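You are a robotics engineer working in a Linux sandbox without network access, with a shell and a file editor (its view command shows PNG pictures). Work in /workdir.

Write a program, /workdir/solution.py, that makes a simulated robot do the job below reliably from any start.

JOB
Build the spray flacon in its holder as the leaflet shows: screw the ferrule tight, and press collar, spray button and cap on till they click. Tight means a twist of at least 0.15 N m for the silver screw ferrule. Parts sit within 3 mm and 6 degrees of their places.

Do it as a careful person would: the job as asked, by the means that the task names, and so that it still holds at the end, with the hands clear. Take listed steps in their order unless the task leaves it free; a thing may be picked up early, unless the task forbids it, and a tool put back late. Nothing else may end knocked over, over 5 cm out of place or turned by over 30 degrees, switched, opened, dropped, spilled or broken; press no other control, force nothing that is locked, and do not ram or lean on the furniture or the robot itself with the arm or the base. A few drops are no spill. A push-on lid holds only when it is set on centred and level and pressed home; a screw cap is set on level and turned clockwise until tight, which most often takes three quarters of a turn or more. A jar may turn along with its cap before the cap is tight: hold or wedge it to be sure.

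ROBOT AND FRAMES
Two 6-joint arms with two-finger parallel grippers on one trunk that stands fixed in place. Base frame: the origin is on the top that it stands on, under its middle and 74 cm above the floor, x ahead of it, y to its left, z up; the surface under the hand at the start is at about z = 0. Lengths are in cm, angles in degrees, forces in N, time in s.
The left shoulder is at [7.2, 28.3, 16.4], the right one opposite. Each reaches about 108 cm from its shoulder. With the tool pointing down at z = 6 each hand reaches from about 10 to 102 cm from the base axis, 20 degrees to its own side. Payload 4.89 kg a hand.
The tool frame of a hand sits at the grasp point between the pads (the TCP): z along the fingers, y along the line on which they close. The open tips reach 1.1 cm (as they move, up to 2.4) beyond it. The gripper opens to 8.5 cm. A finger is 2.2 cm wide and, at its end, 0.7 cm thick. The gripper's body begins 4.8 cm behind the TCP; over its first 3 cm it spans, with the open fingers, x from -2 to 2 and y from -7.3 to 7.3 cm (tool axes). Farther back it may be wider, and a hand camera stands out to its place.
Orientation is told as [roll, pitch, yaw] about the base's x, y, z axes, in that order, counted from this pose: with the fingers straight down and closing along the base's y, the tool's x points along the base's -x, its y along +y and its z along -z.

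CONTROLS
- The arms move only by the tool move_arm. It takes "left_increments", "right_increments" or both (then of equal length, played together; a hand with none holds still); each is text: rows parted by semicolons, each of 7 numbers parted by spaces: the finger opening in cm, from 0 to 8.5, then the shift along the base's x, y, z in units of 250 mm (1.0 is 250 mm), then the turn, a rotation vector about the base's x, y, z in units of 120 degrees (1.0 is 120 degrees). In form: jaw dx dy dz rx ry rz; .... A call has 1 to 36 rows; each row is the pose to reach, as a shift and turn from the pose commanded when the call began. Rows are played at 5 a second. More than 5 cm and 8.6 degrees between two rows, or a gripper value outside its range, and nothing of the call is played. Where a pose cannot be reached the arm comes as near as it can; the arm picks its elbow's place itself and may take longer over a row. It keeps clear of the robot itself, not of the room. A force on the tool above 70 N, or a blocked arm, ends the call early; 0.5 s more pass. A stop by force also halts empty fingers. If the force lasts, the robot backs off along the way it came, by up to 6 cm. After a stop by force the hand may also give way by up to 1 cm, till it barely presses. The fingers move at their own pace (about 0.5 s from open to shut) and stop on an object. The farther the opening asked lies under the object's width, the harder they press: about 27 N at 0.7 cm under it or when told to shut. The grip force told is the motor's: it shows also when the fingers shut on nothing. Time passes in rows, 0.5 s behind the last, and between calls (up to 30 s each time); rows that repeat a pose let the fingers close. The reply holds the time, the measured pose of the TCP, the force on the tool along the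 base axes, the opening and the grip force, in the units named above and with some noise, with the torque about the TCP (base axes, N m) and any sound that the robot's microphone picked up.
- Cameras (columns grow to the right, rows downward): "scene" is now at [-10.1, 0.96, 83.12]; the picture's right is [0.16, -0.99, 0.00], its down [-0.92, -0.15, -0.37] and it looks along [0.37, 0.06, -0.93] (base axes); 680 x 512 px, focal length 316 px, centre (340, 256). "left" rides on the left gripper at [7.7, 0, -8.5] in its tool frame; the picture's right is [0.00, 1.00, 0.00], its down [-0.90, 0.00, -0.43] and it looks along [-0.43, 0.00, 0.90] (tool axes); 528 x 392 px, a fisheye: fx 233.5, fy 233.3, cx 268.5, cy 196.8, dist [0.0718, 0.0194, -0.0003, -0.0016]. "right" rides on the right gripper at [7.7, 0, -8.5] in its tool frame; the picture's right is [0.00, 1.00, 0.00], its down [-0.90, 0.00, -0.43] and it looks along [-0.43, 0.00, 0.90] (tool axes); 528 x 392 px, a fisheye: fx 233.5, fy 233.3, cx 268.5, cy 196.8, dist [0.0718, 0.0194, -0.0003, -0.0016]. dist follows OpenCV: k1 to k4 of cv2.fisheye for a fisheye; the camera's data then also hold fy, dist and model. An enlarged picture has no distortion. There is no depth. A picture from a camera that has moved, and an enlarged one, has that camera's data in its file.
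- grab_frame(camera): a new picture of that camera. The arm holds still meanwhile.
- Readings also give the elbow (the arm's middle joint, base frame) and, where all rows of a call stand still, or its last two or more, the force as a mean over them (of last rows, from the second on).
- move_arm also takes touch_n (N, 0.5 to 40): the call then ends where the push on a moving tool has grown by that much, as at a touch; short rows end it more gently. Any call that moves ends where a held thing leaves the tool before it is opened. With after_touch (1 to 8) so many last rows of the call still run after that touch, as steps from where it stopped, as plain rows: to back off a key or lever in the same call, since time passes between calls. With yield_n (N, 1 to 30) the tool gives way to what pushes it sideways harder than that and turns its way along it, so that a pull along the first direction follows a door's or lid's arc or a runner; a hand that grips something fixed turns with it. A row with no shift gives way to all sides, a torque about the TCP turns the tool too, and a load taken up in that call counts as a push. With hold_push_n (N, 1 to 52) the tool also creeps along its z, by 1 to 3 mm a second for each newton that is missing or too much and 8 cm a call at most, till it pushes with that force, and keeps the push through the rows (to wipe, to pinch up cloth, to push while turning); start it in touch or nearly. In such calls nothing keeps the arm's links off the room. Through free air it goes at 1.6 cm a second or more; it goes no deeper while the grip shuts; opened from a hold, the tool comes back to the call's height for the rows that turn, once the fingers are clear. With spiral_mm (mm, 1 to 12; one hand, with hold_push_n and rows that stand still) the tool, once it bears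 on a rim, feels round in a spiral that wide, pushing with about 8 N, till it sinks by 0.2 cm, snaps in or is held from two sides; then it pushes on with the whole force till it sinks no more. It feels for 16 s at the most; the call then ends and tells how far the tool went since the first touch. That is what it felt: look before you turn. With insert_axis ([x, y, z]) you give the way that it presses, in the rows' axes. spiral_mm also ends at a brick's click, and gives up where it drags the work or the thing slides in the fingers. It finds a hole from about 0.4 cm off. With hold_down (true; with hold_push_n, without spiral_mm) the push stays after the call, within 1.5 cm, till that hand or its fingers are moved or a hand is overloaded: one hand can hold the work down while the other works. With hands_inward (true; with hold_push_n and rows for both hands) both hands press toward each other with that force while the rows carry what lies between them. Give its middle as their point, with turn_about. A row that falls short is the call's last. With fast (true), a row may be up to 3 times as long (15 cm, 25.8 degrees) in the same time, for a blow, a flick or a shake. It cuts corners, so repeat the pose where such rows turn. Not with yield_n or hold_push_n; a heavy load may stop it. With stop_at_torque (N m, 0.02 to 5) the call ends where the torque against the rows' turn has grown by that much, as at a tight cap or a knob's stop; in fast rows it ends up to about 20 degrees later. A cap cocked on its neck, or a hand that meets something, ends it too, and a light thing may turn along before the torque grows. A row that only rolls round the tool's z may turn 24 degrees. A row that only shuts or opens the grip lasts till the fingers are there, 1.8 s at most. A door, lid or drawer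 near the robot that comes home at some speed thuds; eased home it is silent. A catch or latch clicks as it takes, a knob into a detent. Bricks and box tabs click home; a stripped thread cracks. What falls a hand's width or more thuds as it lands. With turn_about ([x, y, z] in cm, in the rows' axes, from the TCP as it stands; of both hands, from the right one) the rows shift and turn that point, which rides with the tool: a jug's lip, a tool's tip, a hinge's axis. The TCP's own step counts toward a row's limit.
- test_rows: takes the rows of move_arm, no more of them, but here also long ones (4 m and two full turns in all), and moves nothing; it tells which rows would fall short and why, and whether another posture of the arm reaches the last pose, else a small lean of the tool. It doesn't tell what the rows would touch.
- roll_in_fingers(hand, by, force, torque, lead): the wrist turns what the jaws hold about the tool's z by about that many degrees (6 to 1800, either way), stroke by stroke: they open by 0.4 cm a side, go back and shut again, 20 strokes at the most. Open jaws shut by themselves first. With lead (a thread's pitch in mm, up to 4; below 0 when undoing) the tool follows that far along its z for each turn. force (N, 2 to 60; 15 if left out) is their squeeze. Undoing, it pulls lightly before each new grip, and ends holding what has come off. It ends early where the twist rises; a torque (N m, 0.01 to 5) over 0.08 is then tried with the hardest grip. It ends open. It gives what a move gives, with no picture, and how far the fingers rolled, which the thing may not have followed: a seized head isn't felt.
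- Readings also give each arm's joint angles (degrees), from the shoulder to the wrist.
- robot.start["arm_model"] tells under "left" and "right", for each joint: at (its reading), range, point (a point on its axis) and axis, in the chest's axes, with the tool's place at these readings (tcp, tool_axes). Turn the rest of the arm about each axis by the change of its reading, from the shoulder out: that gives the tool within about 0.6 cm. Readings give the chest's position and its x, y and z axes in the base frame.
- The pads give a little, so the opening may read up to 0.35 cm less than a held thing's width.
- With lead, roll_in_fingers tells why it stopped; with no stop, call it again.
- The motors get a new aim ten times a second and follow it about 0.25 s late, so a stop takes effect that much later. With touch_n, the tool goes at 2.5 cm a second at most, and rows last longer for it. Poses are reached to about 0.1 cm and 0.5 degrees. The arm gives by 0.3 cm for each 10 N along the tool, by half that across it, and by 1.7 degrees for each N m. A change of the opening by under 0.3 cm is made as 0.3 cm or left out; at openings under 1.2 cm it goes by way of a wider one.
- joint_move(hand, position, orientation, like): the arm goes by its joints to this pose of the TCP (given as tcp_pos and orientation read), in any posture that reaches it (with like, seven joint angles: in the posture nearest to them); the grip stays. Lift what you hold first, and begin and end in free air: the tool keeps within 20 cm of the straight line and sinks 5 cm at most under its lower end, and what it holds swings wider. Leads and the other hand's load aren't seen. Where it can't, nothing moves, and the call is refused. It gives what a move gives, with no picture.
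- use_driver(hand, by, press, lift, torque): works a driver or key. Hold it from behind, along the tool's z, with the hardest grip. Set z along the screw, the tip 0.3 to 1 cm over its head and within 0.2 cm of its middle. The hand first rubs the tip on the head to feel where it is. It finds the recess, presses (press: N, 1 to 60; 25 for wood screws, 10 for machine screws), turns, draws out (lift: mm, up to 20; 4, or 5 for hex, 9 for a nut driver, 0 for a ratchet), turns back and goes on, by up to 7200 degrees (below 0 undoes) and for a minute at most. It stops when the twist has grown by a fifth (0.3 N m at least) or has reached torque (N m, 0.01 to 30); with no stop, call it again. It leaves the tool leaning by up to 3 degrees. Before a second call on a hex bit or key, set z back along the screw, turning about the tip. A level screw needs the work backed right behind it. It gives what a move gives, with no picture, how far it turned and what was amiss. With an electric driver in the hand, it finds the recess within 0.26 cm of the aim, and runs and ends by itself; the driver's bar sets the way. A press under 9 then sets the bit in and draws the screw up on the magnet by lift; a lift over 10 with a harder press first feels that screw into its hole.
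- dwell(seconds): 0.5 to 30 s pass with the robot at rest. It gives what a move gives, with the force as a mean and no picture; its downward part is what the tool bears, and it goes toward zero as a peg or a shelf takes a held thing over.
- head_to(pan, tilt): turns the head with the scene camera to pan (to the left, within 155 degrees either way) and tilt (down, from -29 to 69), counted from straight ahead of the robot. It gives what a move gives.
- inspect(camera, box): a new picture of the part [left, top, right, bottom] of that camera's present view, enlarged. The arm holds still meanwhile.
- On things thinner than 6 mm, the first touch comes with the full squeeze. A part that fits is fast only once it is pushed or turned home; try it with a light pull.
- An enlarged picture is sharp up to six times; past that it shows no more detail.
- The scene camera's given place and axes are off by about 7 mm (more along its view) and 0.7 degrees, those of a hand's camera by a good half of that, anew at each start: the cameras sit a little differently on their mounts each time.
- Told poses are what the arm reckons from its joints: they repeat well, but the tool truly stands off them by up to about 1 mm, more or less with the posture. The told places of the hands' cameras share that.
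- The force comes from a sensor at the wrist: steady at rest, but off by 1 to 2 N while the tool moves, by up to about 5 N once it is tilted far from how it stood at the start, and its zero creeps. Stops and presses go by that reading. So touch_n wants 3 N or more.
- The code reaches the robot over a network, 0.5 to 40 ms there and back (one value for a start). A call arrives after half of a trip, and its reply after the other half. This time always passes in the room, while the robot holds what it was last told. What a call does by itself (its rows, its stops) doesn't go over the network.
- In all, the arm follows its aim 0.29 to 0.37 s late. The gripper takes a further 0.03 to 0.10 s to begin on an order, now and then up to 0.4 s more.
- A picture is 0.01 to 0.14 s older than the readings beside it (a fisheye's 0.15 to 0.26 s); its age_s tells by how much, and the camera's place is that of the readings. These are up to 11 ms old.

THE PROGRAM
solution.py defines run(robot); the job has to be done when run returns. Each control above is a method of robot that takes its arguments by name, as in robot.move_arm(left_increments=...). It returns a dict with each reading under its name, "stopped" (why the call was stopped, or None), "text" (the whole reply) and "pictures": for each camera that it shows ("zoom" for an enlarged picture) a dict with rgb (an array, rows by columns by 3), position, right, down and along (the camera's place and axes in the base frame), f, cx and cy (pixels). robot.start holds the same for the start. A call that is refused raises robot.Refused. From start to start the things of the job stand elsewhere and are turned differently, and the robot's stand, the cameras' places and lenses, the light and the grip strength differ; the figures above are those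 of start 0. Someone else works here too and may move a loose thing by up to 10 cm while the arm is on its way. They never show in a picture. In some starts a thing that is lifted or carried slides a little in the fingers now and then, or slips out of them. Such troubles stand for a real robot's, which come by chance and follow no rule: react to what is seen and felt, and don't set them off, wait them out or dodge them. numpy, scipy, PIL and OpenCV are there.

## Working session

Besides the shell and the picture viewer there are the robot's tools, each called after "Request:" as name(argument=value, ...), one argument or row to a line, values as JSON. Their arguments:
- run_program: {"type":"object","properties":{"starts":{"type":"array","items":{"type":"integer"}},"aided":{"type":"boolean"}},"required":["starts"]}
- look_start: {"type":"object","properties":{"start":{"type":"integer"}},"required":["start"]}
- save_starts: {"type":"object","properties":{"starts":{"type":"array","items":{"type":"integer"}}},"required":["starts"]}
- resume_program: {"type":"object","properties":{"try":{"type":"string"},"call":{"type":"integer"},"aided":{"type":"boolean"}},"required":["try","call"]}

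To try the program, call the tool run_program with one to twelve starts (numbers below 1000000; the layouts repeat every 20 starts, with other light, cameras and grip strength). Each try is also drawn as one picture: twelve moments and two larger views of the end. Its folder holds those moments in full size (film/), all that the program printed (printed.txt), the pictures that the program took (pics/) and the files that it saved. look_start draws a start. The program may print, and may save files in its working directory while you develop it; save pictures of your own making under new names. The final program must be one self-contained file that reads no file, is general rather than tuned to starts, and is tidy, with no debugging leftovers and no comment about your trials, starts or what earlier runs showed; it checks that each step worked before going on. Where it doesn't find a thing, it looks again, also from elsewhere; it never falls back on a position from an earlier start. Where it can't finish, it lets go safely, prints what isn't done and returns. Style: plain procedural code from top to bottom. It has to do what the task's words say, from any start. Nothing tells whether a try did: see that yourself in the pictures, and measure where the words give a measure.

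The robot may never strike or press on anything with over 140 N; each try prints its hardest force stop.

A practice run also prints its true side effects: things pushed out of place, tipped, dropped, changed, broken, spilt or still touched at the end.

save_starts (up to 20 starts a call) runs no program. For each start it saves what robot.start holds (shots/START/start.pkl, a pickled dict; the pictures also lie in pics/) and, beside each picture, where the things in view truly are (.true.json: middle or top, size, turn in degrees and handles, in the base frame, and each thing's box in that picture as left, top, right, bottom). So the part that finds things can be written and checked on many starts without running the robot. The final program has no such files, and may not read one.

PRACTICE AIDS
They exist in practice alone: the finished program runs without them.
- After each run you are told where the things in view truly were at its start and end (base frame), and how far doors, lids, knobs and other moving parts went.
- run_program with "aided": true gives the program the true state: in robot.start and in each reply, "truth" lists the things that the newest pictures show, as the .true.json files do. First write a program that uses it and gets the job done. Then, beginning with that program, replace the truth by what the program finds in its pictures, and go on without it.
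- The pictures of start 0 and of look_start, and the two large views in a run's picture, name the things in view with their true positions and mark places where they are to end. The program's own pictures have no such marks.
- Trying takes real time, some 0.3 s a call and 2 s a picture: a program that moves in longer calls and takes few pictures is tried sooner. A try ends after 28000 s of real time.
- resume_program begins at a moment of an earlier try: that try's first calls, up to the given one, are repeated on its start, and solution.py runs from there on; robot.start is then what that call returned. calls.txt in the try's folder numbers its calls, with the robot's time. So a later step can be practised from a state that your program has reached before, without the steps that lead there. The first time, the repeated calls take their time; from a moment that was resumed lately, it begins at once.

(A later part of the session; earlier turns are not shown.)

View /workdir/pics/show.png

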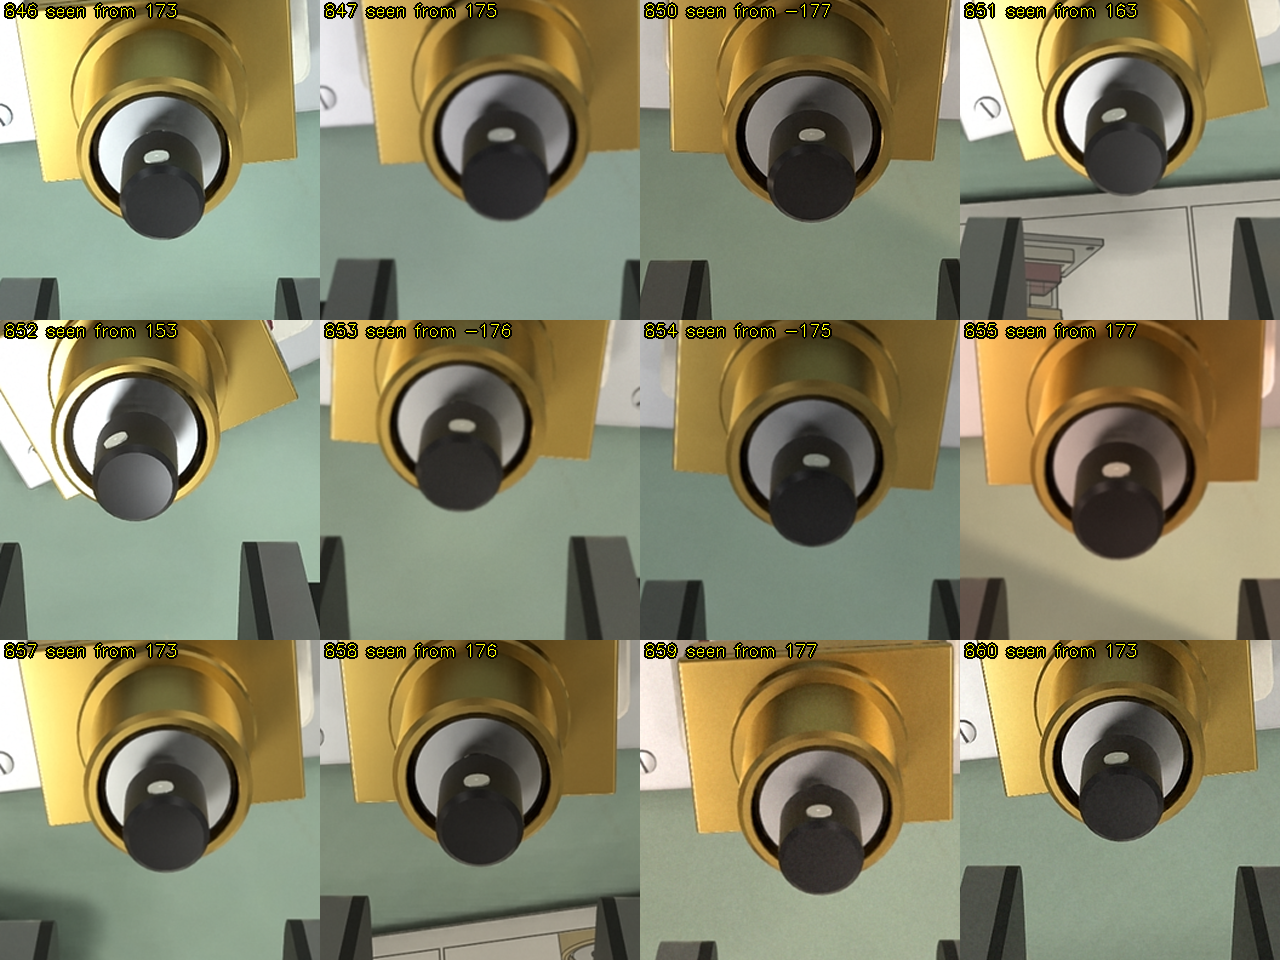

